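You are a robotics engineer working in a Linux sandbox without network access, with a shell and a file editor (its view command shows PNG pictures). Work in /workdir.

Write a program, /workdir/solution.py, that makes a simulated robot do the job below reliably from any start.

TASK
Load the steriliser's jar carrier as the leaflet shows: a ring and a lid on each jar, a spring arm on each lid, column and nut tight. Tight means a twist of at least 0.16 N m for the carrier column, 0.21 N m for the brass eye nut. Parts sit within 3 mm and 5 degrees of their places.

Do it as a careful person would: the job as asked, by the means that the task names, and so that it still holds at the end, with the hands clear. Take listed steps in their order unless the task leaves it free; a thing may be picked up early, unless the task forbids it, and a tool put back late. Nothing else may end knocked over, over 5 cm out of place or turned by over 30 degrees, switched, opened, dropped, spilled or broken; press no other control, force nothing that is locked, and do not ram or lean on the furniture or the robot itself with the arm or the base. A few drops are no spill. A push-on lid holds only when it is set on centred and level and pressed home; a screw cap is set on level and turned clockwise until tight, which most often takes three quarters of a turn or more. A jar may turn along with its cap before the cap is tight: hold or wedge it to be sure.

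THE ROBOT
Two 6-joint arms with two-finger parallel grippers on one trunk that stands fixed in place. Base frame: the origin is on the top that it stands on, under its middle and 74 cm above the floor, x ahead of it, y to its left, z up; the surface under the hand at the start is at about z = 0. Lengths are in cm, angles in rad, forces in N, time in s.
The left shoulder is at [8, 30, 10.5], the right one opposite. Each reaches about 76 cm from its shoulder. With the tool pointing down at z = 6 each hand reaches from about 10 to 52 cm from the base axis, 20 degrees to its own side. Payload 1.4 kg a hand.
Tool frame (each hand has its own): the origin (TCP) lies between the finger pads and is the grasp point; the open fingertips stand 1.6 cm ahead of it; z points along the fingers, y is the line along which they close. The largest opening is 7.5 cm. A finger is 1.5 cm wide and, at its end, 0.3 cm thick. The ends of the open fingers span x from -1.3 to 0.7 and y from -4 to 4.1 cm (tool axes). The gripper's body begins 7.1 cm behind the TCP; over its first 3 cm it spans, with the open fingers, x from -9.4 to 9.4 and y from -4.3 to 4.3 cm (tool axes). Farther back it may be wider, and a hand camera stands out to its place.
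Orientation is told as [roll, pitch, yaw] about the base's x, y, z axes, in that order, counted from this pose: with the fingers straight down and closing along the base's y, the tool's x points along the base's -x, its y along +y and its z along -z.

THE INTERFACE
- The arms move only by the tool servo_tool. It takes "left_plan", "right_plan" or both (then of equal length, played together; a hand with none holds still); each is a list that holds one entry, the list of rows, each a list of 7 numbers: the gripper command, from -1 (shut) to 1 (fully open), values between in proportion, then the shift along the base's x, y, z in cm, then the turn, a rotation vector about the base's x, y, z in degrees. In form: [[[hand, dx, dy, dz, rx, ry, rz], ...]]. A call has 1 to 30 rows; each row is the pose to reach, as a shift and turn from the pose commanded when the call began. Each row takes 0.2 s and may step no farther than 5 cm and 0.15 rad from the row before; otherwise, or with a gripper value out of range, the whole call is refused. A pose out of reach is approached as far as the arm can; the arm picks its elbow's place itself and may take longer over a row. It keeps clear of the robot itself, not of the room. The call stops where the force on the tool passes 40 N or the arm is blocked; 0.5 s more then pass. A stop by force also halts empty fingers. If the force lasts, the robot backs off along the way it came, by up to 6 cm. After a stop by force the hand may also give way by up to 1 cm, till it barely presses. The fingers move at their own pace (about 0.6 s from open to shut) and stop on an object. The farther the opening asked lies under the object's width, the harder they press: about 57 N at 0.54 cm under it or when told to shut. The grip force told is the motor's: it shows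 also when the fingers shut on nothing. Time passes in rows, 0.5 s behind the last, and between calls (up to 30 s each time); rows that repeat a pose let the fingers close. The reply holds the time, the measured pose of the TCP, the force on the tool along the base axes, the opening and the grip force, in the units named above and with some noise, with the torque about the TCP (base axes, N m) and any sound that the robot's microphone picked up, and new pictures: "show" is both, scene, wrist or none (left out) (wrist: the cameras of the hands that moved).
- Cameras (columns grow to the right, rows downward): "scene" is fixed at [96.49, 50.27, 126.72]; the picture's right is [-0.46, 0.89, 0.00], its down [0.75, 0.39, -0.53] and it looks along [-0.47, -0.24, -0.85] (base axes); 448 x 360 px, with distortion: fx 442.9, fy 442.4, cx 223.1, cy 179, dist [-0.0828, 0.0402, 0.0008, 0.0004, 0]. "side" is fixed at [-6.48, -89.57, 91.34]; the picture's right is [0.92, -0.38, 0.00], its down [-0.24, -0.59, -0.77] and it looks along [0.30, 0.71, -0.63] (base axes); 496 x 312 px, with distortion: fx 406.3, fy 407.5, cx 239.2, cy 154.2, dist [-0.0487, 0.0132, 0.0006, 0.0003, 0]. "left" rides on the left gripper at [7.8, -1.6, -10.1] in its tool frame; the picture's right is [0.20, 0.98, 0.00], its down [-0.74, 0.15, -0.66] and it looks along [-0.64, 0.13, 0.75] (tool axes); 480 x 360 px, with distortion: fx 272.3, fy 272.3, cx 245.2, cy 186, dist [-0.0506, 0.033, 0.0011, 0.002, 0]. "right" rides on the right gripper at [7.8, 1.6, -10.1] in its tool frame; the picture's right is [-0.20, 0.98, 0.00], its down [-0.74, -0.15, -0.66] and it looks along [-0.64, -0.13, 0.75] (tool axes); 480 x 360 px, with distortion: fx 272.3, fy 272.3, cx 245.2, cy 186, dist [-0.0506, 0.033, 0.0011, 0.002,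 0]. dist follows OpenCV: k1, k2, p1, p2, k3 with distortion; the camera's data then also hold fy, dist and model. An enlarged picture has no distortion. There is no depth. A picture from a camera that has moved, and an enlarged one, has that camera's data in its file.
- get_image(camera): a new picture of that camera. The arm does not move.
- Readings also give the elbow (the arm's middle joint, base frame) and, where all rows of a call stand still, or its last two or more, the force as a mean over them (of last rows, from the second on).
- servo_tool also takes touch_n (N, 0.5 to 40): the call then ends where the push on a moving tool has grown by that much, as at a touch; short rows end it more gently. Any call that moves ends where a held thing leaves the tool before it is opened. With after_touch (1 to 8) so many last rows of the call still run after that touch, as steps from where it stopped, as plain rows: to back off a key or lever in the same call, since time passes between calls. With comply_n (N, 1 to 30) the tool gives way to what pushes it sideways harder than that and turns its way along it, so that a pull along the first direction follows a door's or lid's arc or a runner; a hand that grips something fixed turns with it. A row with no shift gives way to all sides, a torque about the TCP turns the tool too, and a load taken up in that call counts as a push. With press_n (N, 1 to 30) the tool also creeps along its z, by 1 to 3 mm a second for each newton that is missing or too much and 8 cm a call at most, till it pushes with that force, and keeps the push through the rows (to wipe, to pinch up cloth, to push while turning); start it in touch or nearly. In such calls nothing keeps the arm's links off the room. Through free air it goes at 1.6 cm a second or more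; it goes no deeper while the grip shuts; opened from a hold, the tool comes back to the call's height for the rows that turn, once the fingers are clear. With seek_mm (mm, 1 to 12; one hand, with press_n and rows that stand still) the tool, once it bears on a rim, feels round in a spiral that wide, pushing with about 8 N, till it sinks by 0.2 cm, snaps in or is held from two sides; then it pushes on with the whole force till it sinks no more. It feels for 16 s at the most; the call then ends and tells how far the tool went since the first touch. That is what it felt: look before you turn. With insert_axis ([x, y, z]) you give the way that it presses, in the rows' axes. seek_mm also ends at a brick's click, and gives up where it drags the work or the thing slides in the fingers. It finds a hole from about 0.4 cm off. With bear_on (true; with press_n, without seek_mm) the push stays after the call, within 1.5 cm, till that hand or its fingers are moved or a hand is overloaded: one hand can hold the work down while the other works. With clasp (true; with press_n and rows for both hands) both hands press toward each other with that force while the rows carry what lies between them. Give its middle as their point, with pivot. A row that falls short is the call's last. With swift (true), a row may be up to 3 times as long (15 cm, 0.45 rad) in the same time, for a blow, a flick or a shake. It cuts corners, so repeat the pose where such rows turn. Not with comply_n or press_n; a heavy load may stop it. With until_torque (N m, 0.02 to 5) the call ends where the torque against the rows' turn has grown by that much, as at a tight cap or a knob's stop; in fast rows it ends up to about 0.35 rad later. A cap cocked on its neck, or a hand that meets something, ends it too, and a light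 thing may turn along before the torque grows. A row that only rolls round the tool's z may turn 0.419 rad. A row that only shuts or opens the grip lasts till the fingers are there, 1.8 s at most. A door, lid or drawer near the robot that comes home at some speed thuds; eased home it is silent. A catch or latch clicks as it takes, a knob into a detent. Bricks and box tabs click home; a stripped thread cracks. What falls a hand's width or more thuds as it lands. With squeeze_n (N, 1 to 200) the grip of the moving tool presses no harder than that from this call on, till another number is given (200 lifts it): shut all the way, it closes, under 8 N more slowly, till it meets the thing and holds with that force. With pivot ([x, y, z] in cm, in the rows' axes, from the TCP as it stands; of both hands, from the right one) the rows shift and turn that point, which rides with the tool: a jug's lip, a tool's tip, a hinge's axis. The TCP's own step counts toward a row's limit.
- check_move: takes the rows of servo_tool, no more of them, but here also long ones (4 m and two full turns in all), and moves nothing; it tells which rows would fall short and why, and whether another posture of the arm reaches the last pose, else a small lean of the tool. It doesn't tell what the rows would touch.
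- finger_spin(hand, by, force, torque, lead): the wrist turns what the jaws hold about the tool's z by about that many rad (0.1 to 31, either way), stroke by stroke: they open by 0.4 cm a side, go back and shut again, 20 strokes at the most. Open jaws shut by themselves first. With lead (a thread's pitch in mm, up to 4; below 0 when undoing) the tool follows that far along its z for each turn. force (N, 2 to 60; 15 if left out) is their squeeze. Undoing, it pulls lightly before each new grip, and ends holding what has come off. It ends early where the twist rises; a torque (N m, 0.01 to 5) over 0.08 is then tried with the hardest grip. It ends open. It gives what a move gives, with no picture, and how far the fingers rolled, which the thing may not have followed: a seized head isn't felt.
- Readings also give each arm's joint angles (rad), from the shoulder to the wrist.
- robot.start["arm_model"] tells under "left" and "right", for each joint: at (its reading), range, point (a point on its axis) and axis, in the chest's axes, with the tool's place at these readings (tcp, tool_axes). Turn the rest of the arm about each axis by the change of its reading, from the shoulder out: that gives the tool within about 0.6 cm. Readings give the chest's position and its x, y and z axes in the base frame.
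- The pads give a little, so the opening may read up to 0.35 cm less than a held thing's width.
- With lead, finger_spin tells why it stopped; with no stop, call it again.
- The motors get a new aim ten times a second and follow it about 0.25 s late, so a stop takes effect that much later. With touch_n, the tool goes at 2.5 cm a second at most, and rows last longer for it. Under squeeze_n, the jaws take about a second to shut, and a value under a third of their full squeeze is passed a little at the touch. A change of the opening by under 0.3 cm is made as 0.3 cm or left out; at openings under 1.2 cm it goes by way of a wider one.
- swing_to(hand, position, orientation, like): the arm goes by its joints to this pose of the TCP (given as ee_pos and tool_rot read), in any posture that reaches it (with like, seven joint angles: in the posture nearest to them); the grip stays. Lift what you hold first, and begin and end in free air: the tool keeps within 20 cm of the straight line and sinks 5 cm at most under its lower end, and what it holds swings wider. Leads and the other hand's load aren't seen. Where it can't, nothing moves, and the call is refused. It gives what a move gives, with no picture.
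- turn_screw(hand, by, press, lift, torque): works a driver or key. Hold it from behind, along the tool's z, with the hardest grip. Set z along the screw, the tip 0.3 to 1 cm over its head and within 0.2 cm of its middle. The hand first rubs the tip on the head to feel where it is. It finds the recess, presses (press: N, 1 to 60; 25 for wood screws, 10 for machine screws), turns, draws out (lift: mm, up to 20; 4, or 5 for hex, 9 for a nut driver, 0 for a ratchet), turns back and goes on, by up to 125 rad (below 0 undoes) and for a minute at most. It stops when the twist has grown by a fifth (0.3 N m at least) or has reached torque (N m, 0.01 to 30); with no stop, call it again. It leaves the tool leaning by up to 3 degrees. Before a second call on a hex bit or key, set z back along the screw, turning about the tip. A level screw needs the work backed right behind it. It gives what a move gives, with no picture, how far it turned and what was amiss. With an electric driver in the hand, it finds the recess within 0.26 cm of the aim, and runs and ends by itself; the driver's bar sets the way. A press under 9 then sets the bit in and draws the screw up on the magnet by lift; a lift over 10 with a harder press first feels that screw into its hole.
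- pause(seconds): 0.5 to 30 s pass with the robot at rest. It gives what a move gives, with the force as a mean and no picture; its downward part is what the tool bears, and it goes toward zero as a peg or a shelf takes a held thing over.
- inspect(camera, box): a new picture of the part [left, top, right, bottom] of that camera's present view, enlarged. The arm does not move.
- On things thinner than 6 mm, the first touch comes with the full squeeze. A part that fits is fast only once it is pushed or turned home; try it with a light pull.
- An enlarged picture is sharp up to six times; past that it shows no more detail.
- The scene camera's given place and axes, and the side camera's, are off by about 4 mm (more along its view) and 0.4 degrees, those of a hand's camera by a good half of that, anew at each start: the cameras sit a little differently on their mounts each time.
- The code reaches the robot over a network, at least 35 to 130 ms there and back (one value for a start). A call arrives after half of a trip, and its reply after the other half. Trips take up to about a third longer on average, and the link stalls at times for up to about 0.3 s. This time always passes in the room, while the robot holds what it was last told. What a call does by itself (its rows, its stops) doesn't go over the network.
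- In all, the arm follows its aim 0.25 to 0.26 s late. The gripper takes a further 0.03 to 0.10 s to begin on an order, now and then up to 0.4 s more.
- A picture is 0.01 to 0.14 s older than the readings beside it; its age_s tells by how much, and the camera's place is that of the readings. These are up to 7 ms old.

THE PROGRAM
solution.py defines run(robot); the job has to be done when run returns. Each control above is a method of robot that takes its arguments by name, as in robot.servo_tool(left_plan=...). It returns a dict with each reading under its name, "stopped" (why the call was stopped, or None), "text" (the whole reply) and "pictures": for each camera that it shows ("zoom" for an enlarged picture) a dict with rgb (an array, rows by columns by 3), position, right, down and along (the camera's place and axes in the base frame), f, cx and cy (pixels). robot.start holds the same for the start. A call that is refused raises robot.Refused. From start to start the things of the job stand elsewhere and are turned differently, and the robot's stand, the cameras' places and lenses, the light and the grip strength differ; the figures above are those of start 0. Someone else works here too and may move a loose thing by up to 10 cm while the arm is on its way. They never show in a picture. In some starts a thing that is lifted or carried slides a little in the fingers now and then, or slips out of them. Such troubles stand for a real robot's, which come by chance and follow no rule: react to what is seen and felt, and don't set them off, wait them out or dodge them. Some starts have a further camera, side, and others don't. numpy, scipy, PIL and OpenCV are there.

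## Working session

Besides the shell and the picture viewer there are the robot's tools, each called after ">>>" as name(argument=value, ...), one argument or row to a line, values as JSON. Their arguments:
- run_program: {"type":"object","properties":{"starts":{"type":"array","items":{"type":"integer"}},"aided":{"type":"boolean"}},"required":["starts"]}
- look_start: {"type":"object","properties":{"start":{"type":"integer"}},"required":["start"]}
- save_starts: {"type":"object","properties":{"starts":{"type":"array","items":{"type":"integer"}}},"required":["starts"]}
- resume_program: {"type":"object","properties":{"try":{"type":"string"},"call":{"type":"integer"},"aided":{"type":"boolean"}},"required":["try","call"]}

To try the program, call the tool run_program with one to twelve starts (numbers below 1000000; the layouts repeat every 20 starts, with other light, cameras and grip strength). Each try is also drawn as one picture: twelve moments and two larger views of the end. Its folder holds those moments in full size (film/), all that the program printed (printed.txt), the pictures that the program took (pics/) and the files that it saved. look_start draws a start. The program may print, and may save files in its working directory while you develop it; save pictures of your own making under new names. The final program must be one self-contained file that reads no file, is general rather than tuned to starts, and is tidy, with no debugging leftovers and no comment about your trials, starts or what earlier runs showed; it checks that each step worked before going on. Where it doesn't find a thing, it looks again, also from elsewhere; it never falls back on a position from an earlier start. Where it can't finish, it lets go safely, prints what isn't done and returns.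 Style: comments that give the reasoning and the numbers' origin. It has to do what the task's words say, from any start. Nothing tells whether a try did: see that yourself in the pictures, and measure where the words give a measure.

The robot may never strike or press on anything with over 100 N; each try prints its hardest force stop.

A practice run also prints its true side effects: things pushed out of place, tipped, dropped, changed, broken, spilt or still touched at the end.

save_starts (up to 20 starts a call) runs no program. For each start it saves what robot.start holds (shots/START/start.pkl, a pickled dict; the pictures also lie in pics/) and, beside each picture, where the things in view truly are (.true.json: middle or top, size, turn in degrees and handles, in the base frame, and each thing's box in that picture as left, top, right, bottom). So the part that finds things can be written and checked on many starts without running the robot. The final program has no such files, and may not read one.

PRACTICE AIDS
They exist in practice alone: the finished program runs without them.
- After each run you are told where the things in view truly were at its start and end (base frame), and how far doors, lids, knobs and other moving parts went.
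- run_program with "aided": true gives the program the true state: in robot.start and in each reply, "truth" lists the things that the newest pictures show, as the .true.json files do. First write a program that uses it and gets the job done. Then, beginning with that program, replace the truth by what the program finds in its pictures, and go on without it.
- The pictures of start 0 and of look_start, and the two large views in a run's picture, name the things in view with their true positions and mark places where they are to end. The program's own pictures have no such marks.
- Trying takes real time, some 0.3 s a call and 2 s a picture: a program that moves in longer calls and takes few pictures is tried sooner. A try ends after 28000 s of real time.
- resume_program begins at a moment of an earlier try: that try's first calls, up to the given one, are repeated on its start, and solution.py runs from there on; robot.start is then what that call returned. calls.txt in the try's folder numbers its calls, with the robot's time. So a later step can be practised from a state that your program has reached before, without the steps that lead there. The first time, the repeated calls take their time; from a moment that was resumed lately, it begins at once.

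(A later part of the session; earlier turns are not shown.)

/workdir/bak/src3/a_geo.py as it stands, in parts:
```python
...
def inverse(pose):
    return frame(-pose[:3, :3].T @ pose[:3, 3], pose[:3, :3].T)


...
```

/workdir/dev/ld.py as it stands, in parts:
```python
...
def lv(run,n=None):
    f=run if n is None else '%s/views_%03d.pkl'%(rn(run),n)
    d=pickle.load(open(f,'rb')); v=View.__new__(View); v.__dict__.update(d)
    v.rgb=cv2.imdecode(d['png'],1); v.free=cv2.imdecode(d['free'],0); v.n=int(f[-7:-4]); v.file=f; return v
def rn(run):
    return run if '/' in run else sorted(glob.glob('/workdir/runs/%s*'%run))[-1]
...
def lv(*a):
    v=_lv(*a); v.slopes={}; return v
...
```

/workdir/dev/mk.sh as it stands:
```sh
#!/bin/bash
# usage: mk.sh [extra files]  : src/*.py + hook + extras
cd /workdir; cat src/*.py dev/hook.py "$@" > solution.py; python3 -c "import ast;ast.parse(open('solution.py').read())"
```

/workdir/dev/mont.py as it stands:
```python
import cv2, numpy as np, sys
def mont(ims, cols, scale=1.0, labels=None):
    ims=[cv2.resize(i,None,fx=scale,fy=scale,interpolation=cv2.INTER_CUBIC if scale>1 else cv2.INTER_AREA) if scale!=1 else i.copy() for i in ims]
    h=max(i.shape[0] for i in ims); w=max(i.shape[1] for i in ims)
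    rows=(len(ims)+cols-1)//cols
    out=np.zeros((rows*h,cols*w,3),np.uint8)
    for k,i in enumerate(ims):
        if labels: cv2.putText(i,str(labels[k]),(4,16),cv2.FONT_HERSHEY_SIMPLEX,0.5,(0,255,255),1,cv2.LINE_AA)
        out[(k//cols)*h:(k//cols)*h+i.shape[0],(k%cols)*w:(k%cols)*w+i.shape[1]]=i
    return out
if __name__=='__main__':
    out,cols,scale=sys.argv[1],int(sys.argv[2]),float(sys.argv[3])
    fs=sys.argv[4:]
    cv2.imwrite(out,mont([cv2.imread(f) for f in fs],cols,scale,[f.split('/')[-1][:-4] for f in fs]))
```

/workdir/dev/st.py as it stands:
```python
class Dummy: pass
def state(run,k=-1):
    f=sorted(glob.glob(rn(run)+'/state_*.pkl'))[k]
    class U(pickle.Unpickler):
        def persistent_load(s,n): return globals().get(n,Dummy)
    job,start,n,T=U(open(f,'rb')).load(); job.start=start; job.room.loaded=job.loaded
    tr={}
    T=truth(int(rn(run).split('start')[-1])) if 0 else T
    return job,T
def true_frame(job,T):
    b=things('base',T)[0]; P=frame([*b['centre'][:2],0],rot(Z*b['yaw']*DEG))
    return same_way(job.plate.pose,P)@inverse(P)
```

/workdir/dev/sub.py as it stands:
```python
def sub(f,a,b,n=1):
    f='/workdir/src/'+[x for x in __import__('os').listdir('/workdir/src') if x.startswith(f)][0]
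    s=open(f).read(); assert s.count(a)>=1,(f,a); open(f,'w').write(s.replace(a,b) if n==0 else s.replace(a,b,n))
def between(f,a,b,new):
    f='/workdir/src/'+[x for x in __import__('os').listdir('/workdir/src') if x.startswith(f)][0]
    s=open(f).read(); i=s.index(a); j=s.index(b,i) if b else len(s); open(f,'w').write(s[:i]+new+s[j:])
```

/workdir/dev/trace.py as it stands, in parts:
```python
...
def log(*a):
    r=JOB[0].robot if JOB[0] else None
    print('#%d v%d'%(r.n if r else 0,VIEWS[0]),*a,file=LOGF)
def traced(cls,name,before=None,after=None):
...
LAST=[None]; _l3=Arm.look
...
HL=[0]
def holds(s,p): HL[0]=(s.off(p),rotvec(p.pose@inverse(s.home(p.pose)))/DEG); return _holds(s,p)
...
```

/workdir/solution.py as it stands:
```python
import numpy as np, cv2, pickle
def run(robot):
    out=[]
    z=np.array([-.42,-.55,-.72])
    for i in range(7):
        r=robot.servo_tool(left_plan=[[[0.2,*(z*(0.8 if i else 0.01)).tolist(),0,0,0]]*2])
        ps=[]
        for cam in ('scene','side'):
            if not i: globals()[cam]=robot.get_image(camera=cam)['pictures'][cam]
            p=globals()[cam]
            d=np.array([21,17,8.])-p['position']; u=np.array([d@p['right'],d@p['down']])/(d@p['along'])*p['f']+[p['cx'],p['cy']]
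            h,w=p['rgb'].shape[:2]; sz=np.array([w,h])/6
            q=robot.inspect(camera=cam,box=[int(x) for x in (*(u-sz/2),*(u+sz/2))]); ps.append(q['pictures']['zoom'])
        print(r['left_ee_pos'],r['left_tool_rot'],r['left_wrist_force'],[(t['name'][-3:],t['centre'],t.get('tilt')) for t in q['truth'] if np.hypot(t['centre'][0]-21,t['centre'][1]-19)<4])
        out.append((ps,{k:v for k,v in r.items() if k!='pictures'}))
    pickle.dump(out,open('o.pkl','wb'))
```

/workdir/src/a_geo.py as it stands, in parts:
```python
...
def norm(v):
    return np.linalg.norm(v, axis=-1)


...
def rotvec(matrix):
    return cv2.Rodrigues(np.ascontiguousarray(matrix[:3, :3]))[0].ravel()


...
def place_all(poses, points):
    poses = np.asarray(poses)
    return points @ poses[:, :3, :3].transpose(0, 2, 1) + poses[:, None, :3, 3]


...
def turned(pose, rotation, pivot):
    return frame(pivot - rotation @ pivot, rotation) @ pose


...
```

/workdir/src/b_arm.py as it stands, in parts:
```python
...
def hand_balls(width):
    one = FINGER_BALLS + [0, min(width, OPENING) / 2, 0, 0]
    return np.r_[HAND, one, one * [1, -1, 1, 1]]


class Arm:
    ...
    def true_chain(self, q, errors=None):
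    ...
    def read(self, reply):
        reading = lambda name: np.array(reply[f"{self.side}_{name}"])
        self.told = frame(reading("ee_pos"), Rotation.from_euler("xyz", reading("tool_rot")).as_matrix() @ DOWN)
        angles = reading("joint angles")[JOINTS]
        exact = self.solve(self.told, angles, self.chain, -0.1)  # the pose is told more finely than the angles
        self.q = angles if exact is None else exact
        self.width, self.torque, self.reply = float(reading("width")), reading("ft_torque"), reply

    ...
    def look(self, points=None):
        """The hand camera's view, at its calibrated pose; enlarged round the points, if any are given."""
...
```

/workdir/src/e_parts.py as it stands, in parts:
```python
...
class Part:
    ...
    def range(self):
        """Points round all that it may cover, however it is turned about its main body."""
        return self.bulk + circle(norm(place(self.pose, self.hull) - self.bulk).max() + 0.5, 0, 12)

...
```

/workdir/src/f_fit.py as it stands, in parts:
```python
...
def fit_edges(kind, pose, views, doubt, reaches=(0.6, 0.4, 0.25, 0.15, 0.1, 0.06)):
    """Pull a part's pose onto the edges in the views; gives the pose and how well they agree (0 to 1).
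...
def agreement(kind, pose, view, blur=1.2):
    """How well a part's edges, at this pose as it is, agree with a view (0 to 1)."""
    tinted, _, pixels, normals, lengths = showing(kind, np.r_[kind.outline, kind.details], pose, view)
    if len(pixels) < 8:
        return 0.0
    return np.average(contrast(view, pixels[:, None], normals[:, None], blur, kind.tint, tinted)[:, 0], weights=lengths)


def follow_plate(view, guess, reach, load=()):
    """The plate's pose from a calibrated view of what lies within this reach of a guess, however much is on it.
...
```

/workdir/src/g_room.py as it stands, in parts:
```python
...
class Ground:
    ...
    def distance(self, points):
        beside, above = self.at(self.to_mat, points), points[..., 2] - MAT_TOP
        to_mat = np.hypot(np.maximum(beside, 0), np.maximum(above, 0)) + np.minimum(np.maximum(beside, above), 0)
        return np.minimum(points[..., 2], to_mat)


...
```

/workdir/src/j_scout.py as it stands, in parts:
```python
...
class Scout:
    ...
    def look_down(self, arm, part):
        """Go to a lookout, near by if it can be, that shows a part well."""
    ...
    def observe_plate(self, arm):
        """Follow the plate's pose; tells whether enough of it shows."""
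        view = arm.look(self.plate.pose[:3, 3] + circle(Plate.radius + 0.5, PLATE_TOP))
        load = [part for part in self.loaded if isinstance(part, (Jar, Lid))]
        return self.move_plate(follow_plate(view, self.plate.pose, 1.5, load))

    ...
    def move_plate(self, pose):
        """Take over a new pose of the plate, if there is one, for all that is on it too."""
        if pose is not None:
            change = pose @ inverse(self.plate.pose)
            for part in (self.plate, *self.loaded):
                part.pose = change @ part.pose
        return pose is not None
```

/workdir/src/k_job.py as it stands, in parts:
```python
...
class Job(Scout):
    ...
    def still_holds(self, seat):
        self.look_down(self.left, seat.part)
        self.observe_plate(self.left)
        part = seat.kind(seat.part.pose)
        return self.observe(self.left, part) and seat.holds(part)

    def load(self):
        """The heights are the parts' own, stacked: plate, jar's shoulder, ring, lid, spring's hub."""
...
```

```bash
cd /workdir; python3 - <<'E'
exec(open('dev/sub.py').read())
between('k_','    def still_holds(','    def load(','''    def still_holds(self, seat):
        """Look at a lid or the spring again. Their edges agree by 0.4 or more, the carrier's clutter by 0.25 at most."""
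        arm, part = self.left, seat.part
        self.look_down(arm, part)
        self.observe_plate(arm)
        pose, score = fit_edges(seat.kind, part.pose, [arm.look(part.surround)], [0.3] * 3 + [0.02, 0.02, 0.1])
        return score > 0.3 and seat.holds(seat.kind(pose))

''')
E
cat > dev/t31.py <<'E'
exec(open('/workdir/dev/ld.py').read()); exec(open('/workdir/dev/st.py').read())
for k in range(176,188):
    run='061_start%d'%k; job,T=state(run,-1); fs=sorted(glob.glob(rn(run)+'/views_*.pkl')); v=lv(fs[-1])
    pl=follow_plate(lv(fs[-2]),job.plate.pose,1.5,[p for p in job.loaded if isinstance(p,(Jar,Lid))]); job.move_plate(pl)
    out=[]
    for turn in (0,45):
        o=[]
        for l in [p for p in job.loaded if isinstance(p,(Lid,Spring))]:
            K=type(l); pose=turned(l.pose,rot(Z*(turn if K is Lid else turn/6)*DEG),job.plate.middle); p=K(pose)
            p.pose,a=fit_edges(K,pose,[v],[0.3] * 3 + [0.02, 0.02, 0.1])
            o.append('%.2f/%.1f/%.0f'%(a,norm(p.middle-K(pose).middle),norm(rotvec(p.pose@inverse(pose)))/DEG if K is Spring else between(p.axis,Z)/DEG))
        out.append(' '.join(o))
    print(k,' || '.join(out))
E
python3 dev/t31.py; awk 'length>120' src/*.py
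```

```text
176 0.43/0.2/0 0.40/0.2/0 0.50/0.3/1 0.45/0.3/0 0.57/0.2/1 || 0.15/0.1/0 0.13/0.0/0 0.20/0.1/0 0.21/0.1/0 0.57/0.2/6
177 0.37/0.1/0 0.46/0.2/0 0.50/0.3/0 0.50/0.1/0 0.53/0.2/0 || 0.16/0.1/0 0.18/0.1/0 0.15/0.1/0 0.14/0.1/0 0.53/0.2/7
178 0.40/0.2/0 0.39/0.2/0 0.49/0.2/0 0.49/0.2/0 0.57/0.2/1 || 0.15/0.1/0 0.13/0.1/0 0.22/0.1/0 0.17/0.1/0 0.57/0.2/6
179 0.34/0.1/0 0.48/0.2/0 0.41/0.3/0 0.44/0.2/0 0.55/0.2/0 || 0.19/0.1/0 0.14/0.0/0 0.19/0.1/0 0.15/0.2/0 0.55/0.2/8
180 0.41/0.2/1 0.44/0.3/1 0.51/0.3/1 0.48/0.3/1 0.51/0.3/1 || 0.22/0.1/1 0.12/0.1/1 0.22/0.0/1 0.15/0.0/1 0.51/0.3/8
181 0.36/0.1/0 0.42/0.2/1 0.41/0.2/1 0.45/0.2/1 0.51/0.2/0 || 0.21/0.1/1 0.18/0.1/1 0.18/0.0/1 0.23/0.1/0 0.51/0.2/8
182 0.43/0.2/0 0.46/0.2/0 0.47/0.2/0 0.49/0.2/0 0.54/0.1/1 || 0.17/0.0/0 0.13/0.1/0 0.17/0.1/0 0.17/0.0/0 0.54/0.2/7
183 0.26/0.1/0 0.42/0.2/0 0.47/0.2/0 0.52/0.2/0 0.53/0.3/0 || 0.15/0.1/0 0.13/0.0/0 0.18/0.0/0 0.16/0.0/0 0.53/0.2/7
184 0.42/0.2/1 0.44/0.1/1 0.49/0.3/1 0.45/0.2/1 0.54/0.2/0 || 0.21/0.1/1 0.18/0.1/1 0.15/0.0/1 0.17/0.0/1 0.54/0.2/7
185 0.37/0.1/0 0.43/0.2/0 0.48/0.2/0 0.51/0.2/0 0.55/0.2/0 || 0.14/0.0/0 0.20/0.1/0 0.17/0.2/0 0.16/0.0/0 0.55/0.2/8
186 0.43/0.4/1 0.37/0.1/0 0.48/0.2/0 0.50/0.2/0 0.53/0.2/0 || 0.15/0.1/0 0.12/0.0/0 0.15/0.1/0 0.15/0.0/0 0.53/0.2/7
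187 0.38/0.2/1 0.45/0.2/0 0.48/0.3/1 0.46/0.1/0 0.51/0.3/1 || 0.15/0.1/0 0.15/0.1/0 0.21/0.1/0 0.15/0.1/0 0.51/0.3/7
        """Look at a lid or the spring again. Their edges agree by 0.4 or more, the carrier's clutter by 0.25 at most."""
```

```bash
cd /workdir; python3 - <<'E'
exec(open('dev/sub.py').read())
sub('k_','''Look at a lid or the spring again. Their edges agree by 0.4 or more, the carrier's clutter by 0.25 at most.''','''Look at a lid or the spring again. Their edges agree by about 0.45, the carrier's clutter by 0.2.''')
E
cat >> dev/trace.py <<'E'
def follow_before(s,path,*a,**k):
    j=JOB[0]
    if j is None or j.plate is None: return
    poses=np.array([s.true_chain(q)[0] for q in path]); B=hand_balls(s.width); B=B[B[:,2]<-3]; P=place_all(poses,B[:,:3])
    g=[(float((p.distance(P)-B[:,3]).min()),p.name,int((p.distance(P)-B[:,3]).min(0).argmin())) for p in j.room.parts if p is not s.held and p.name]
    import traceback
    if min(g)[0]<0.35: log('    TIGHT %.2f %s ball %d'%min(g),B[min(g)[2]],[f.name for f in traceback.extract_stack()[:-2] if f.name not in ('g','fill','run','attempt','load')][-4:])
traced(Arm,'follow',follow_before)
traced(Job,'still_holds',None,lambda s,x,r,seat:log(' still',seat.kind.name,r,'%.2f'%agreement(seat.kind,seat.part.pose,LAST[0]),*HL[0]))
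E
bash dev/mk.sh dev/trace.py; python3 -m py_compile solution.py && echo ok; cp -r src bak/src14
```

```text
ok
```

>>> run_program(
  starts=[188,189,190,191,192,193,194,195,196,197,198,199],
  aided=true,
)

```text
start 188: the program ran to its end; ended at 2054 s after 1019 calls; force stops 0; side effects: carrier nut on the floor; picture: runs/067_start188/film.png
truly, at the start (base frame, cm): round carrier base middle [29.8, 23.0, 1.0], turned 8.0 degrees; small cherry jar middle [14.9, 69.0, 3.5], turned 68.0 degrees; rubber jar ring middle [26.8, 4.0, 1.8], turned -90.0 degrees; glass jar lid middle [35.3, -3.5, 1.5], turned 11.0 degrees; small cherry jar middle [23.8, 42.3, 4.3], turned -116.0 degrees; rubber jar ring middle [26.8, -5.5, 1.8], turned -90.0 degrees; glass jar lid middle [40.8, -18.7, 1.5], turned -172.0 degrees; small cherry jar middle [35.8, 65.5, 4.3], turned -90.0 degrees; rubber jar ring middle [26.8, -15.0, 1.8], turned -90.0 degrees; glass jar lid middle [47.4, 6.3, 1.5], turned -2.0 degrees; small cherry jar middle [47.3, 67.9, 4.3], turned 167.0 degrees; rubber jar ring middle [35.8, 4.0, 1.8], turned -90.0 degrees; glass jar lid middle [44.8, -5.5, 1.5], turned -90.0 degrees; four-armed lid spring middle [40.8, 46.1, 1.5], turned 70.0 degrees; carrier column middle [18.5, 53.8, 1.4], turned -135.0 degrees; brass eye nut middle [42.6, -11.9, 2.2], turned 155.0 degrees
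truly, at the end (base frame, cm): round carrier base middle [29.1, 27.2, 1.0], turned 23.0 degrees; small cherry jar middle [31.5, 33.1, 4.3], turned -92.0 degrees; rubber jar ring middle [35.0, 24.7, 7.0], turned 16.0 degrees; glass jar lid middle [40.2, 12.2, 2.0], turned 28.0 degrees; small cherry jar middle [35.0, 24.8, 4.3], turned 89.0 degrees; rubber jar ring middle [26.7, 21.3, 7.0], turned 49.0 degrees; glass jar lid middle [41.8, 27.8, 0.7], turned 154.0 degrees; small cherry jar middle [26.7, 21.2, 4.3], turned 172.0 degrees; rubber jar ring middle [35.4, -4.4, 1.5], turned -74.0 degrees; glass jar lid middle [46.8, 29.5, 0.7], turned 32.0 degrees; small cherry jar middle [23.3, 29.6, 4.3], turned 51.0 degrees; rubber jar ring middle [31.5, 33.1, 7.0], turned -170.0 degrees; glass jar lid middle [49.9, 21.3, 2.2], turned -101.0 degrees; four-armed lid spring middle [40.8, 46.1, 1.5], turned 70.0 degrees; carrier column middle [29.1, 27.2, 6.1], turned -172.0 degrees; brass eye nut middle [104.9, -14.1, -72.6], turned 34.0 degrees
the ring is not where it was
the ring is not where it was
the ring is not where it was
the ring is not where it was
the ring is not where it was
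the ring is not where it was
Not done: the ring could not be put on
Not on the carrier: ring (1 of 4)
Not on the carrier: lid (4 of 4)
Not on the carrier: eye nut (1 of 1)
Not on the carrier: spring (1 of 1)

start 189: the program ran to its end; ended at 1957 s after 1053 calls; force stops 0; side effects: none; picture: runs/067_start189/film.png
truly, at the start (base frame, cm): round carrier base middle [28.1, 14.2, 1.0], turned 167.0 degrees; small cherry jar middle [24.9, 55.8, 4.3], turned 4.0 degrees; rubber jar ring middle [27.9, -6.0, 1.8], turned -91.0 degrees; glass jar lid middle [36.6, -15.7, 1.5], turned -91.0 degrees; small cherry jar middle [17.3, 33.1, 3.5], turned 140.0 degrees; rubber jar ring middle [27.6, -15.5, 1.8], turned -91.0 degrees; glass jar lid middle [38.9, -23.6, 1.5], turned 13.0 degrees; small cherry jar middle [35.8, 55.5, 4.3], turned -90.0 degrees; rubber jar ring middle [27.4, -25.0, 1.8], turned -91.0 degrees; glass jar lid middle [45.9, -6.4, 1.5], turned -91.0 degrees; small cherry jar middle [44.8, 55.5, 4.3], turned -90.0 degrees; rubber jar ring middle [36.9, -6.2, 1.8], turned -91.0 degrees; glass jar lid middle [44.2, -15.4, 1.5], turned 99.0 degrees; four-armed lid spring middle [40.3, 40.0, 2.5], turned -45.0 degrees; carrier column middle [25.2, 40.7, 2.0], turned 109.0 degrees; brass eye nut middle [45.3, -33.6, 1.4], turned 98.0 degrees
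truly, at the end (base frame, cm): round carrier base middle [28.3, 14.2, 1.0], turned 167.0 degrees; small cherry jar middle [33.7, 17.5, 4.3], turned -76.0 degrees; rubber jar ring middle [31.6, 8.7, 6.9], turned -155.0 degrees; glass jar lid middle [33.6, 17.5, 7.7], turned -12.0 degrees; small cherry jar middle [31.6, 8.7, 4.3], turned -34.0 degrees; rubber jar ring middle [22.8, 10.7, 6.9], turned -19.0 degrees; glass jar lid middle [25.0, 19.7, 7.7], turned -2.0 degrees; small cherry jar middle [22.9, 10.8, 4.3], turned -54.0 degrees; rubber jar ring middle [25.1, 19.6, 6.9], turned -129.0 degrees; glass jar lid middle [31.5, 8.8, 7.7], turned 179.0 degrees; small cherry jar middle [25.0, 19.6, 4.3], turned 167.0 degrees; rubber jar ring middle [33.7, 17.4, 6.9], turned 144.0 degrees; glass jar lid middle [22.8, 10.8, 7.7], turned 88.0 degrees; four-armed lid spring middle [28.2, 14.1, 9.1], turned -149.0 degrees; carrier column middle [28.3, 14.2, 6.1], turned 56.0 degrees; brass eye nut middle [28.3, 14.2, 12.0], turned -57.0 degrees
the ring is not where it was
no hand can get the ring to its place
The carrier is loaded.

start 190: the program ran to its end; ended at 2236 s after 1228 calls; force stops 0; side effects: none; picture: runs/067_start190/film.png
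truly, at the start (base frame, cm): round carrier base middle [25.8, 24.6, 1.0], turned -95.0 degrees; small cherry jar middle [19.2, 65.9, 4.3], turned 12.0 degrees; rubber jar ring middle [21.7, 3.8, 1.8], turned -94.0 degrees; glass jar lid middle [30.0, -6.3, 1.5], turned -94.0 degrees; small cherry jar middle [21.8, 56.5, 4.3], turned -90.0 degrees; rubber jar ring middle [21.0, -5.7, 1.8], turned -94.0 degrees; glass jar lid middle [29.0, -19.2, 1.5], turned 147.0 degrees; small cherry jar middle [27.5, 64.6, 4.3], turned 130.0 degrees; rubber jar ring middle [20.4, -15.2, 1.8], turned -94.0 degrees; glass jar lid middle [39.6, 2.5, 1.5], turned -94.0 degrees; small cherry jar middle [39.8, 65.5, 4.3], turned -90.0 degrees; rubber jar ring middle [30.7, 3.1, 1.8], turned -94.0 degrees; glass jar lid middle [40.8, -10.6, 1.5], turned 0.0 degrees; four-armed lid spring middle [35.3, 40.6, 1.5], turned 52.0 degrees; carrier column middle [8.2, 47.5, 1.4], turned 177.0 degrees; brass eye nut middle [41.8, -18.0, 2.2], turned 99.0 degrees
truly, at the end (base frame, cm): round carrier base middle [25.7, 24.7, 1.0], turned -95.0 degrees; small cherry jar middle [30.5, 28.9, 4.3], turned -159.0 degrees; rubber jar ring middle [29.9, 19.8, 6.9], turned 30.0 degrees; glass jar lid middle [30.5, 28.9, 7.7], turned 10.0 degrees; small cherry jar middle [29.8, 19.8, 4.3], turned -46.0 degrees; rubber jar ring middle [20.9, 20.5, 6.9], turned 130.0 degrees; glass jar lid middle [20.8, 20.4, 7.7], turned -129.0 degrees; small cherry jar middle [20.8, 20.5, 4.3], turned 62.0 degrees; rubber jar ring middle [21.7, 29.5, 6.9], turned -4.0 degrees; glass jar lid middle [29.7, 19.8, 7.7], turned -37.0 degrees; small cherry jar middle [21.6, 29.5, 4.3], turned 127.0 degrees; rubber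 jar ring middle [30.6, 28.9, 6.9], turned 146.0 degrees; glass jar lid middle [21.7, 29.5, 7.7], turned 159.0 degrees; four-armed lid spring middle [25.7, 24.6, 9.1], turned 42.0 degrees; carrier column middle [25.7, 24.7, 6.1], turned -138.0 degrees; brass eye nut middle [25.7, 24.7, 12.0], turned -48.0 degrees
the lid is not where it was
the lid did not go down into its place
The carrier is loaded.

start 191: the program ran to its end; ended at 1980 s after 1018 calls; force stops 0; side effects: none; picture: runs/067_start191/film.png
truly, at the start (base frame, cm): round carrier base middle [27.2, 13.9, 1.0], turned -177.0 degrees; small cherry jar middle [23.8, 48.8, 4.3], turned -122.0 degrees; rubber jar ring middle [26.8, -6.0, 1.8], turned -90.0 degrees; glass jar lid middle [35.8, -15.5, 1.5], turned -90.0 degrees; small cherry jar middle [17.6, 32.1, 3.5], turned -98.0 degrees; rubber jar ring middle [26.8, -15.5, 1.8], turned -90.0 degrees; glass jar lid middle [41.6, -26.1, 1.5], turned -137.0 degrees; small cherry jar middle [39.4, 56.3, 4.3], turned 159.0 degrees; rubber jar ring middle [26.8, -25.0, 1.8], turned -90.0 degrees; glass jar lid middle [44.8, -6.0, 1.5], turned -90.0 degrees; small cherry jar middle [48.3, 56.3, 4.3], turned 46.0 degrees; rubber jar ring middle [35.8, -6.0, 1.8], turned -90.0 degrees; glass jar lid middle [47.3, -14.2, 1.5], turned 28.0 degrees; four-armed lid spring middle [41.0, 35.5, 2.1], turned -96.0 degrees; carrier column middle [26.5, 32.2, 2.2], turned 110.0 degrees; brass eye nut middle [50.5, -27.9, 1.4], turned -4.0 degrees
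truly, at the end (base frame, cm): round carrier base middle [27.3, 13.9, 1.0], turned -178.0 degrees; small cherry jar middle [31.6, 18.5, 4.3], turned -178.0 degrees; rubber jar ring middle [31.9, 9.4, 6.9], turned 89.0 degrees; glass jar lid middle [31.5, 18.5, 7.7], turned -41.0 degrees; small cherry jar middle [31.8, 9.5, 4.3], turned -138.0 degrees; rubber jar ring middle [22.8, 9.2, 6.9], turned -72.0 degrees; glass jar lid middle [22.5, 18.2, 7.7], turned -61.0 degrees; small cherry jar middle [22.9, 9.2, 4.3], turned 20.0 degrees; rubber jar ring middle [22.5, 18.2, 6.9], turned -78.0 degrees; glass jar lid middle [31.8, 9.6, 7.7], turned -69.0 degrees; small cherry jar middle [22.6, 18.2, 4.3], turned -44.0 degrees; rubber jar ring middle [31.6, 18.5, 6.9], turned -115.0 degrees; glass jar lid middle [22.8, 9.2, 7.7], turned 47.0 degrees; four-armed lid spring middle [27.2, 13.9, 9.1], turned 137.0 degrees; carrier column middle [27.3, 13.9, 6.1], turned -68.0 degrees; brass eye nut middle [27.3, 13.9, 12.0], turned 8.0 degrees
the lid is not where it was
The carrier is loaded.

start 192: the program ran to its end; ended at 1946 s after 1007 calls; force stops 0; side effects: none; picture: runs/067_start192/film.png
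truly, at the start (base frame, cm): round carrier base middle [33.2, 11.3, 1.0], turned -87.0 degrees; small cherry jar middle [27.8, 56.1, 4.3], turned -91.0 degrees; rubber jar ring middle [26.8, -6.0, 1.8], turned -90.0 degrees; glass jar lid middle [35.8, -15.5, 1.5], turned -90.0 degrees; small cherry jar middle [18.1, 42.3, 3.5], turned -173.0 degrees; rubber jar ring middle [26.8, -15.5, 1.8], turned -90.0 degrees; glass jar lid middle [35.3, -28.2, 1.5], turned -139.0 degrees; small cherry jar middle [36.8, 56.0, 4.3], turned -91.0 degrees; rubber jar ring middle [26.8, -25.0, 1.8], turned -90.0 degrees; glass jar lid middle [45.8, -3.9, 1.5], turned 79.0 degrees; small cherry jar middle [47.1, 61.4, 4.1], turned -99.0 degrees; rubber jar ring middle [35.8, -6.0, 1.8], turned -90.0 degrees; glass jar lid middle [46.8, -18.5, 1.5], turned 127.0 degrees; four-armed lid spring middle [39.1, 35.6, 1.5], turned -50.0 degrees; carrier column middle [23.2, 32.5, 2.1], turned 74.0 degrees; brass eye nut middle [47.3, -30.2, 2.2], turned -46.0 degrees
truly, at the end (base frame, cm): round carrier base middle [33.2, 11.3, 1.0], turned -87.0 degrees; small cherry jar middle [37.4, 16.0, 4.3], turned -15.0 degrees; rubber jar ring middle [37.9, 6.9, 6.9], turned 70.0 degrees; glass jar lid middle [37.4, 16.1, 7.7], turned -150.0 degrees; small cherry jar middle [37.8, 6.9, 4.3], turned 83.0 degrees; rubber jar ring middle [28.8, 6.6, 6.9], turned 134.0 degrees; glass jar lid middle [28.4, 15.6, 7.7], turned -165.0 degrees; small cherry jar middle [28.8, 6.6, 4.3], turned 120.0 degrees; rubber jar ring middle [28.5, 15.6, 6.9], turned -43.0 degrees; glass jar lid middle [37.7, 6.9, 7.7], turned 161.0 degrees; small cherry jar middle [28.5, 15.7, 4.3], turned 160.0 degrees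; rubber jar ring middle [37.5, 16.0, 6.9], turned -178.0 degrees; glass jar lid middle [28.7, 6.7, 7.7], turned 162.0 degrees; four-armed lid spring middle [33.2, 11.3, 9.1], turned -133.0 degrees; carrier column middle [33.2, 11.3, 6.1], turned 59.0 degrees; brass eye nut middle [33.2, 11.3, 12.0], turned 67.0 degrees
the lid is not where it was
The carrier is loaded.

start 193: the program ran to its end; ended at 1893 s after 1004 calls; force stops 0; side effects: none; picture: runs/067_start193/film.png
truly, at the start (base frame, cm): round carrier base middle [32.5, 19.8, 1.0], turned -101.0 degrees; small cherry jar middle [7.5, 46.2, 3.5], turned -117.0 degrees; rubber jar ring middle [27.6, -1.7, 1.8], turned -92.0 degrees; glass jar lid middle [36.9, -18.1, 1.5], turned 6.0 degrees; small cherry jar middle [27.5, 38.1, 4.3], turned -97.0 degrees; rubber jar ring middle [27.3, -11.2, 1.8], turned -92.0 degrees; glass jar lid middle [48.6, -10.0, 1.5], turned -25.0 degrees; small cherry jar middle [35.3, 51.2, 4.3], turned 7.0 degrees; rubber jar ring middle [26.9, -20.7, 1.8], turned -92.0 degrees; glass jar lid middle [44.7, -0.2, 1.5], turned -93.0 degrees; small cherry jar middle [35.9, 60.4, 4.3], turned -81.0 degrees; rubber jar ring middle [36.6, -2.0, 1.8], turned -92.0 degrees; glass jar lid middle [50.7, -21.0, 1.2], turned 1.0 degrees; four-armed lid spring middle [39.7, 36.3, 1.5], turned 3.0 degrees; carrier column middle [18.7, 40.1, 1.4], turned -135.0 degrees; brass eye nut middle [34.7, -26.2, 2.2], turned -53.0 degrees
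truly, at the end (base frame, cm): round carrier base middle [32.6, 19.7, 1.0], turned -101.0 degrees; small cherry jar middle [36.1, 14.5, 4.3], turned 96.0 degrees; rubber jar ring middle [36.2, 14.5, 6.9], turned 28.0 degrees; glass jar lid middle [37.8, 23.2, 7.7], turned 56.0 degrees; small cherry jar middle [37.9, 23.2, 4.3], turned 13.0 degrees; rubber jar ring middle [27.4, 16.1, 6.9], turned 121.0 degrees; glass jar lid middle [27.3, 16.1, 7.7], turned 26.0 degrees; small cherry jar middle [27.3, 16.1, 4.3], turned -56.0 degrees; rubber jar ring middle [29.1, 25.1, 6.9], turned -51.0 degrees; glass jar lid middle [36.2, 14.6, 7.7], turned -167.0 degrees; small cherry jar middle [29.0, 25.0, 4.3], turned -4.0 degrees; rubber jar ring middle [37.9, 23.2, 6.9], turned 75.0 degrees; glass jar lid middle [29.0, 25.1, 7.7], turned -177.0 degrees; four-armed lid spring middle [32.6, 19.6, 9.1], turned 34.0 degrees; carrier column middle [32.6, 19.7, 6.1], turned -146.0 degrees; brass eye nut middle [32.6, 19.7, 12.0], turned -89.0 degrees
The carrier is loaded.

start 194: the program ran to its end; ended at 1964 s after 1025 calls; force stops 0; side effects: none; picture: runs/067_start194/film.png
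truly, at the start (base frame, cm): round carrier base middle [22.8, 30.0, 1.0], turned -90.0 degrees; small cherry jar middle [14.0, 71.0, 4.3], turned 129.0 degrees; rubber jar ring middle [17.1, 10.3, 1.8], turned -95.0 degrees; glass jar lid middle [25.2, 0.1, 1.5], turned -95.0 degrees; small cherry jar middle [12.4, 57.6, 4.3], turned 17.0 degrees; rubber jar ring middle [16.3, 0.9, 1.8], turned -95.0 degrees; glass jar lid middle [26.6, -11.2, 1.5], turned -129.0 degrees; small cherry jar middle [25.8, 70.5, 4.3], turned -90.0 degrees; rubber jar ring middle [15.4, -8.6, 1.8], turned -95.0 degrees; glass jar lid middle [34.3, 14.6, 1.3], turned -73.0 degrees; small cherry jar middle [34.8, 70.5, 4.3], turned -90.0 degrees; rubber jar ring middle [26.1, 9.5, 1.8], turned -95.0 degrees; glass jar lid middle [38.9, -12.3, 1.2], turned -146.0 degrees; four-armed lid spring middle [31.8, 45.4, 1.4], turned 3.0 degrees; carrier column middle [7.1, 47.6, 1.3], turned 163.0 degrees; brass eye nut middle [23.0, 14.8, 1.4], turned -5.0 degrees
truly, at the end (base frame, cm): round carrier base middle [22.9, 30.0, 1.0], turned -90.0 degrees; small cherry jar middle [27.4, 25.5, 4.3], turned -35.0 degrees; rubber jar ring middle [27.6, 34.6, 6.9], turned -7.0 degrees; glass jar lid middle [27.5, 25.4, 7.7], turned -21.0 degrees; small cherry jar middle [27.5, 34.5, 4.3], turned 77.0 degrees; rubber jar ring middle [18.4, 34.6, 6.9], turned -16.0 degrees; glass jar lid middle [18.4, 34.6, 7.7], turned -102.0 degrees; small cherry jar middle [18.4, 34.6, 4.3], turned -33.0 degrees; rubber jar ring middle [18.5, 25.6, 6.9], turned -38.0 degrees; glass jar lid middle [27.5, 34.5, 7.7], turned 32.0 degrees; small cherry jar middle [18.4, 25.6, 4.3], turned -1.0 degrees; rubber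 jar ring middle [27.5, 25.5, 6.9], turned -111.0 degrees; glass jar lid middle [18.4, 25.5, 7.7], turned 36.0 degrees; four-armed lid spring middle [23.0, 30.0, 9.1], turned 45.0 degrees; carrier column middle [22.9, 30.0, 6.1], turned -58.0 degrees; brass eye nut middle [22.9, 30.0, 12.0], turned -48.0 degrees
the carrier base is not where it was
The carrier is loaded.

start 195: the program ran to its end; ended at 2043 s after 1063 calls; force stops 0; side effects: none; picture: runs/067_start195/film.png
truly, at the start (base frame, cm): round carrier base middle [21.3, 12.6, 1.0], turned -92.0 degrees; small cherry jar middle [4.9, 44.1, 3.5], turned 153.0 degrees; rubber jar ring middle [26.6, -4.9, 1.8], turned -89.0 degrees; glass jar lid middle [35.3, -12.2, 1.5], turned 14.0 degrees; small cherry jar middle [17.1, 42.4, 3.5], turned -63.0 degrees; rubber jar ring middle [26.9, -14.4, 1.8], turned -89.0 degrees; glass jar lid middle [38.9, -27.6, 1.5], turned 155.0 degrees; small cherry jar middle [30.6, 57.0, 4.3], turned 173.0 degrees; rubber jar ring middle [27.1, -23.9, 1.8], turned -89.0 degrees; glass jar lid middle [44.3, 0.5, 1.5], turned -124.0 degrees; small cherry jar middle [48.0, 52.6, 4.3], turned 11.0 degrees; rubber jar ring middle [35.6, -4.7, 1.8], turned -89.0 degrees; glass jar lid middle [44.9, -13.9, 1.5], turned -89.0 degrees; four-armed lid spring middle [40.8, 34.1, 1.5], turned -25.0 degrees; carrier column middle [19.2, 34.0, 1.4], turned -126.0 degrees; brass eye nut middle [47.5, -22.1, 2.2], turned 54.0 degrees
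truly, at the end (base frame, cm): round carrier base middle [21.3, 12.6, 1.0], turned -92.0 degrees; small cherry jar middle [25.6, 8.0, 4.3], turned 74.0 degrees; rubber jar ring middle [25.7, 8.0, 6.9], turned 91.0 degrees; glass jar lid middle [16.5, 8.3, 7.7], turned -49.0 degrees; small cherry jar middle [16.6, 8.3, 4.3], turned -126.0 degrees; rubber jar ring middle [26.0, 17.1, 6.9], turned 134.0 degrees; glass jar lid middle [16.9, 17.3, 7.7], turned -47.0 degrees; small cherry jar middle [26.0, 17.0, 4.3], turned -141.0 degrees; rubber jar ring middle [16.9, 17.3, 6.9], turned -10.0 degrees; glass jar lid middle [25.6, 8.1, 7.7], turned -95.0 degrees; small cherry jar middle [16.9, 17.3, 4.3], turned 40.0 degrees; rubber jar ring middle [16.6, 8.2, 6.9], turned 62.0 degrees; glass jar lid middle [25.9, 17.1, 7.7], turned -20.0 degrees; four-armed lid spring middle [21.3, 12.7, 9.1], turned -137.0 degrees; carrier column middle [21.3, 12.6, 6.1], turned -136.0 degrees; brass eye nut middle [21.3, 12.6, 12.0], turned 51.0 degrees
the lid is not where it was
The carrier is loaded.

start 196: the program ran to its end; ended at 1395 s after 723 calls; force stops 0; side effects: carrier nut is still touched; picture: runs/067_start196/film.png
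truly, at the start (base frame, cm): round carrier base middle [31.1, 23.6, 1.0], turned -100.0 degrees; small cherry jar middle [20.2, 63.5, 3.9], turned 22.0 degrees; rubber jar ring middle [26.9, 5.3, 1.8], turned -91.0 degrees; glass jar lid middle [35.7, -4.4, 1.5], turned -91.0 degrees; small cherry jar middle [21.7, 42.8, 4.1], turned -20.0 degrees; rubber jar ring middle [26.7, -4.2, 1.8], turned -91.0 degrees; glass jar lid middle [39.5, -12.3, 1.5], turned 174.0 degrees; small cherry jar middle [32.4, 67.0, 4.3], turned 90.0 degrees; rubber jar ring middle [26.6, -13.7, 1.8], turned -91.0 degrees; glass jar lid middle [44.9, 4.9, 1.5], turned -91.0 degrees; small cherry jar middle [48.5, 66.8, 4.3], turned -51.0 degrees; rubber jar ring middle [35.9, 5.1, 1.8], turned -91.0 degrees; glass jar lid middle [48.6, -7.2, 1.5], turned 134.0 degrees; four-armed lid spring middle [38.0, 52.1, 1.5], turned 93.0 degrees; carrier column middle [15.9, 52.9, 1.4], turned -40.0 degrees; brass eye nut middle [54.9, -17.9, 1.1], turned -130.0 degrees
truly, at the end (base frame, cm): round carrier base middle [31.1, 23.7, 1.0], turned -100.0 degrees; small cherry jar middle [36.2, 27.3, 4.3], turned -67.0 degrees; rubber jar ring middle [34.8, 18.5, 6.9], turned -79.0 degrees; glass jar lid middle [34.6, 18.5, 7.7], turned -89.0 degrees; small cherry jar middle [34.7, 18.4, 4.3], turned 15.0 degrees; rubber jar ring middle [25.8, 20.1, 6.9], turned -153.0 degrees; glass jar lid middle [25.7, 20.0, 7.7], turned -120.0 degrees; small cherry jar middle [25.8, 20.1, 4.3], turned -10.0 degrees; rubber jar ring middle [27.3, 28.9, 6.9], turned 12.0 degrees; glass jar lid middle [36.2, 27.3, 7.7], turned -82.0 degrees; small cherry jar middle [27.4, 28.9, 4.3], turned -158.0 degrees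; rubber jar ring middle [36.2, 27.3, 6.9], turned 135.0 degrees; glass jar lid middle [27.3, 28.9, 7.7], turned 95.0 degrees; four-armed lid spring middle [31.0, 23.7, 9.1], turned -54.0 degrees; carrier column middle [31.1, 23.7, 6.1], turned -150.0 degrees; brass eye nut middle [17.3, 51.2, 19.2], turned 158.0 degrees
there is no place to set the eye nut down
there is no place to set the eye nut down
there is no place to set the eye nut down
there is no place to set the eye nut down
there is no place to set the eye nut down
Not done: there is no place to set the eye nut down
Not on the carrier: eye nut (1 of 1)
Not set down: there is no place to set the eye nut down

start 197: the program ran to its end; ended at 2015 s after 1060 calls; force stops 0; side effects: none; picture: runs/067_start197/film.png
truly, at the start (base frame, cm): round carrier base middle [34.7, 24.9, 1.0], turned -17.0 degrees; small cherry jar middle [16.4, 69.6, 3.5], turned -63.0 degrees; rubber jar ring middle [26.5, 2.6, 1.8], turned -93.0 degrees; glass jar lid middle [34.9, -7.4, 1.5], turned -93.0 degrees; small cherry jar middle [20.3, 45.8, 3.9], turned 55.0 degrees; rubber jar ring middle [25.9, -6.9, 1.8], turned -93.0 degrees; glass jar lid middle [34.6, -19.7, 1.5], turned -139.0 degrees; small cherry jar middle [35.8, 65.5, 4.3], turned -90.0 degrees; rubber jar ring middle [25.4, -16.3, 1.8], turned -93.0 degrees; glass jar lid middle [46.5, 3.5, 1.5], turned -3.0 degrees; small cherry jar middle [46.3, 69.4, 4.3], turned 111.0 degrees; rubber jar ring middle [35.5, 2.1, 1.8], turned -93.0 degrees; glass jar lid middle [41.6, -7.6, 1.5], turned -3.0 degrees; four-armed lid spring middle [40.3, 50.0, 2.5], turned -45.0 degrees; carrier column middle [9.1, 48.2, 1.4], turned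 129.0 degrees; brass eye nut middle [33.1, 11.9, 1.4], turned 94.0 degrees
truly, at the end (base frame, cm): round carrier base middle [34.6, 24.9, 1.0], turned -17.0 degrees; small cherry jar middle [37.7, 19.3, 4.3], turned -130.0 degrees; rubber jar ring middle [40.2, 28.0, 6.9], turned 38.0 degrees; glass jar lid middle [40.2, 28.0, 7.7], turned -20.0 degrees; small cherry jar middle [40.2, 28.0, 4.3], turned 52.0 degrees; rubber jar ring middle [31.7, 30.6, 6.9], turned 164.0 degrees; glass jar lid middle [28.9, 22.0, 7.7], turned -38.0 degrees; small cherry jar middle [31.7, 30.6, 4.3], turned 82.0 degrees; rubber jar ring middle [29.0, 21.9, 6.9], turned 136.0 degrees; glass jar lid middle [37.6, 19.2, 7.7], turned -117.0 degrees; small cherry jar middle [29.0, 21.9, 4.3], turned 82.0 degrees; rubber jar ring middle [37.7, 19.2, 6.9], turned -68.0 degrees; glass jar lid middle [31.6, 30.6, 7.7], turned -59.0 degrees; four-armed lid spring middle [34.5, 24.9, 9.1], turned -153.0 degrees; carrier column middle [34.6, 24.9, 6.1], turned 102.0 degrees; brass eye nut middle [34.6, 24.9, 12.0], turned 97.0 degrees
The carrier is loaded.

start 198: the program ran to its end; ended at 1958 s after 1007 calls; force stops 0; side effects: none; picture: runs/067_start198/film.png
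truly, at the start (base frame, cm): round carrier base middle [31.9, 23.4, 1.0], turned -94.0 degrees; small cherry jar middle [27.1, 67.0, 4.3], turned -15.0 degrees; rubber jar ring middle [26.8, 4.0, 1.8], turned -90.0 degrees; glass jar lid middle [35.8, -5.5, 1.5], turned -90.0 degrees; small cherry jar middle [24.2, 56.6, 4.3], turned -157.0 degrees; rubber jar ring middle [26.8, -5.5, 1.8], turned -90.0 degrees; glass jar lid middle [35.8, -15.0, 1.5], turned -90.0 degrees; small cherry jar middle [37.1, 66.8, 4.3], turned -78.0 degrees; rubber jar ring middle [26.8, -15.0, 1.8], turned -90.0 degrees; glass jar lid middle [45.9, 2.1, 1.5], turned -35.0 degrees; small cherry jar middle [51.5, 59.9, 3.9], turned -99.0 degrees; rubber jar ring middle [35.8, 4.0, 1.8], turned -90.0 degrees; glass jar lid middle [45.5, -8.2, 1.5], turned -156.0 degrees; four-armed lid spring middle [34.2, 42.5, 1.5], turned -16.0 degrees; carrier column middle [15.3, 41.7, 1.4], turned 150.0 degrees; brass eye nut middle [43.8, -20.8, 1.4], turned -154.0 degrees
truly, at the end (base frame, cm): round carrier base middle [31.9, 23.6, 1.0], turned -95.0 degrees; small cherry jar middle [36.7, 27.7, 4.3], turned 176.0 degrees; rubber jar ring middle [36.1, 18.7, 6.9], turned -17.0 degrees; glass jar lid middle [35.9, 18.8, 7.7], turned -52.0 degrees; small cherry jar middle [36.0, 18.8, 4.3], turned 95.0 degrees; rubber jar ring middle [27.0, 19.3, 6.9], turned -121.0 degrees; glass jar lid middle [26.9, 19.5, 7.7], turned -34.0 degrees; small cherry jar middle [27.0, 19.4, 4.3], turned -169.0 degrees; rubber jar ring middle [27.8, 28.4, 6.9], turned -2.0 degrees; glass jar lid middle [36.6, 27.6, 7.7], turned -11.0 degrees; small cherry jar middle [27.8, 28.5, 4.3], turned 138.0 degrees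; rubber jar ring middle [36.7, 27.7, 6.9], turned 93.0 degrees; glass jar lid middle [27.7, 28.5, 7.7], turned 137.0 degrees; four-armed lid spring middle [32.0, 23.5, 9.1], turned 39.0 degrees; carrier column middle [31.9, 23.6, 6.1], turned -1.0 degrees; brass eye nut middle [31.9, 23.6, 12.0], turned -40.0 degrees
the jar is not where it was
The carrier is loaded.

start 199: the program ran to its end; ended at 1873 s after 950 calls; force stops 0; side effects: none; picture: runs/067_start199/film.png
truly, at the start (base frame, cm): round carrier base middle [25.5, 24.7, 1.0], turned 165.0 degrees; small cherry jar middle [23.4, 65.4, 4.3], turned 4.0 degrees; rubber jar ring middle [22.8, 3.5, 1.8], turned -94.0 degrees; glass jar lid middle [31.1, -6.6, 1.5], turned -94.0 degrees; small cherry jar middle [14.6, 57.3, 3.9], turned -117.0 degrees; rubber jar ring middle [22.1, -6.0, 1.8], turned -94.0 degrees; glass jar lid middle [33.4, -18.3, 1.5], turned -129.0 degrees; small cherry jar middle [30.6, 64.9, 4.3], turned -91.0 degrees; rubber jar ring middle [21.5, -15.4, 1.8], turned -94.0 degrees; glass jar lid middle [40.1, 5.7, 1.5], turned 171.0 degrees; small cherry jar middle [38.8, 65.9, 4.3], turned -47.0 degrees; rubber jar ring middle [31.8, 2.9, 1.8], turned -94.0 degrees; glass jar lid middle [42.3, -3.2, 1.5], turned 15.0 degrees; four-armed lid spring middle [34.8, 49.3, 2.5], turned -46.0 degrees; carrier column middle [13.4, 47.5, 1.3], turned -168.0 degrees; brass eye nut middle [43.1, -18.4, 2.2], turned 175.0 degrees
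truly, at the end (base frame, cm): round carrier base middle [25.4, 24.8, 1.0], turned 164.0 degrees; small cherry jar middle [28.6, 19.3, 4.3], turned 96.0 degrees; rubber jar ring middle [31.0, 27.9, 6.9], turned -62.0 degrees; glass jar lid middle [28.6, 19.3, 7.7], turned -97.0 degrees; small cherry jar middle [30.9, 27.9, 4.3], turned 165.0 degrees; rubber jar ring middle [22.4, 30.5, 6.9], turned 161.0 degrees; glass jar lid middle [19.7, 21.7, 7.7], turned -66.0 degrees; small cherry jar middle [22.3, 30.5, 4.3], turned -138.0 degrees; rubber jar ring middle [19.9, 21.6, 6.9], turned -32.0 degrees; glass jar lid middle [30.9, 27.9, 7.7], turned 155.0 degrees; small cherry jar middle [19.8, 21.7, 4.3], turned -63.0 degrees; rubber jar ring middle [28.7, 19.3, 6.9], turned -24.0 degrees; glass jar lid middle [22.2, 30.5, 7.7], turned 29.0 degrees; four-armed lid spring middle [25.3, 24.8, 9.1], turned -151.0 degrees; carrier column middle [25.4, 24.8, 6.1], turned 133.0 degrees; brass eye nut middle [25.4, 24.8, 12.0], turned -124.0 degrees
The carrier is loaded.
```

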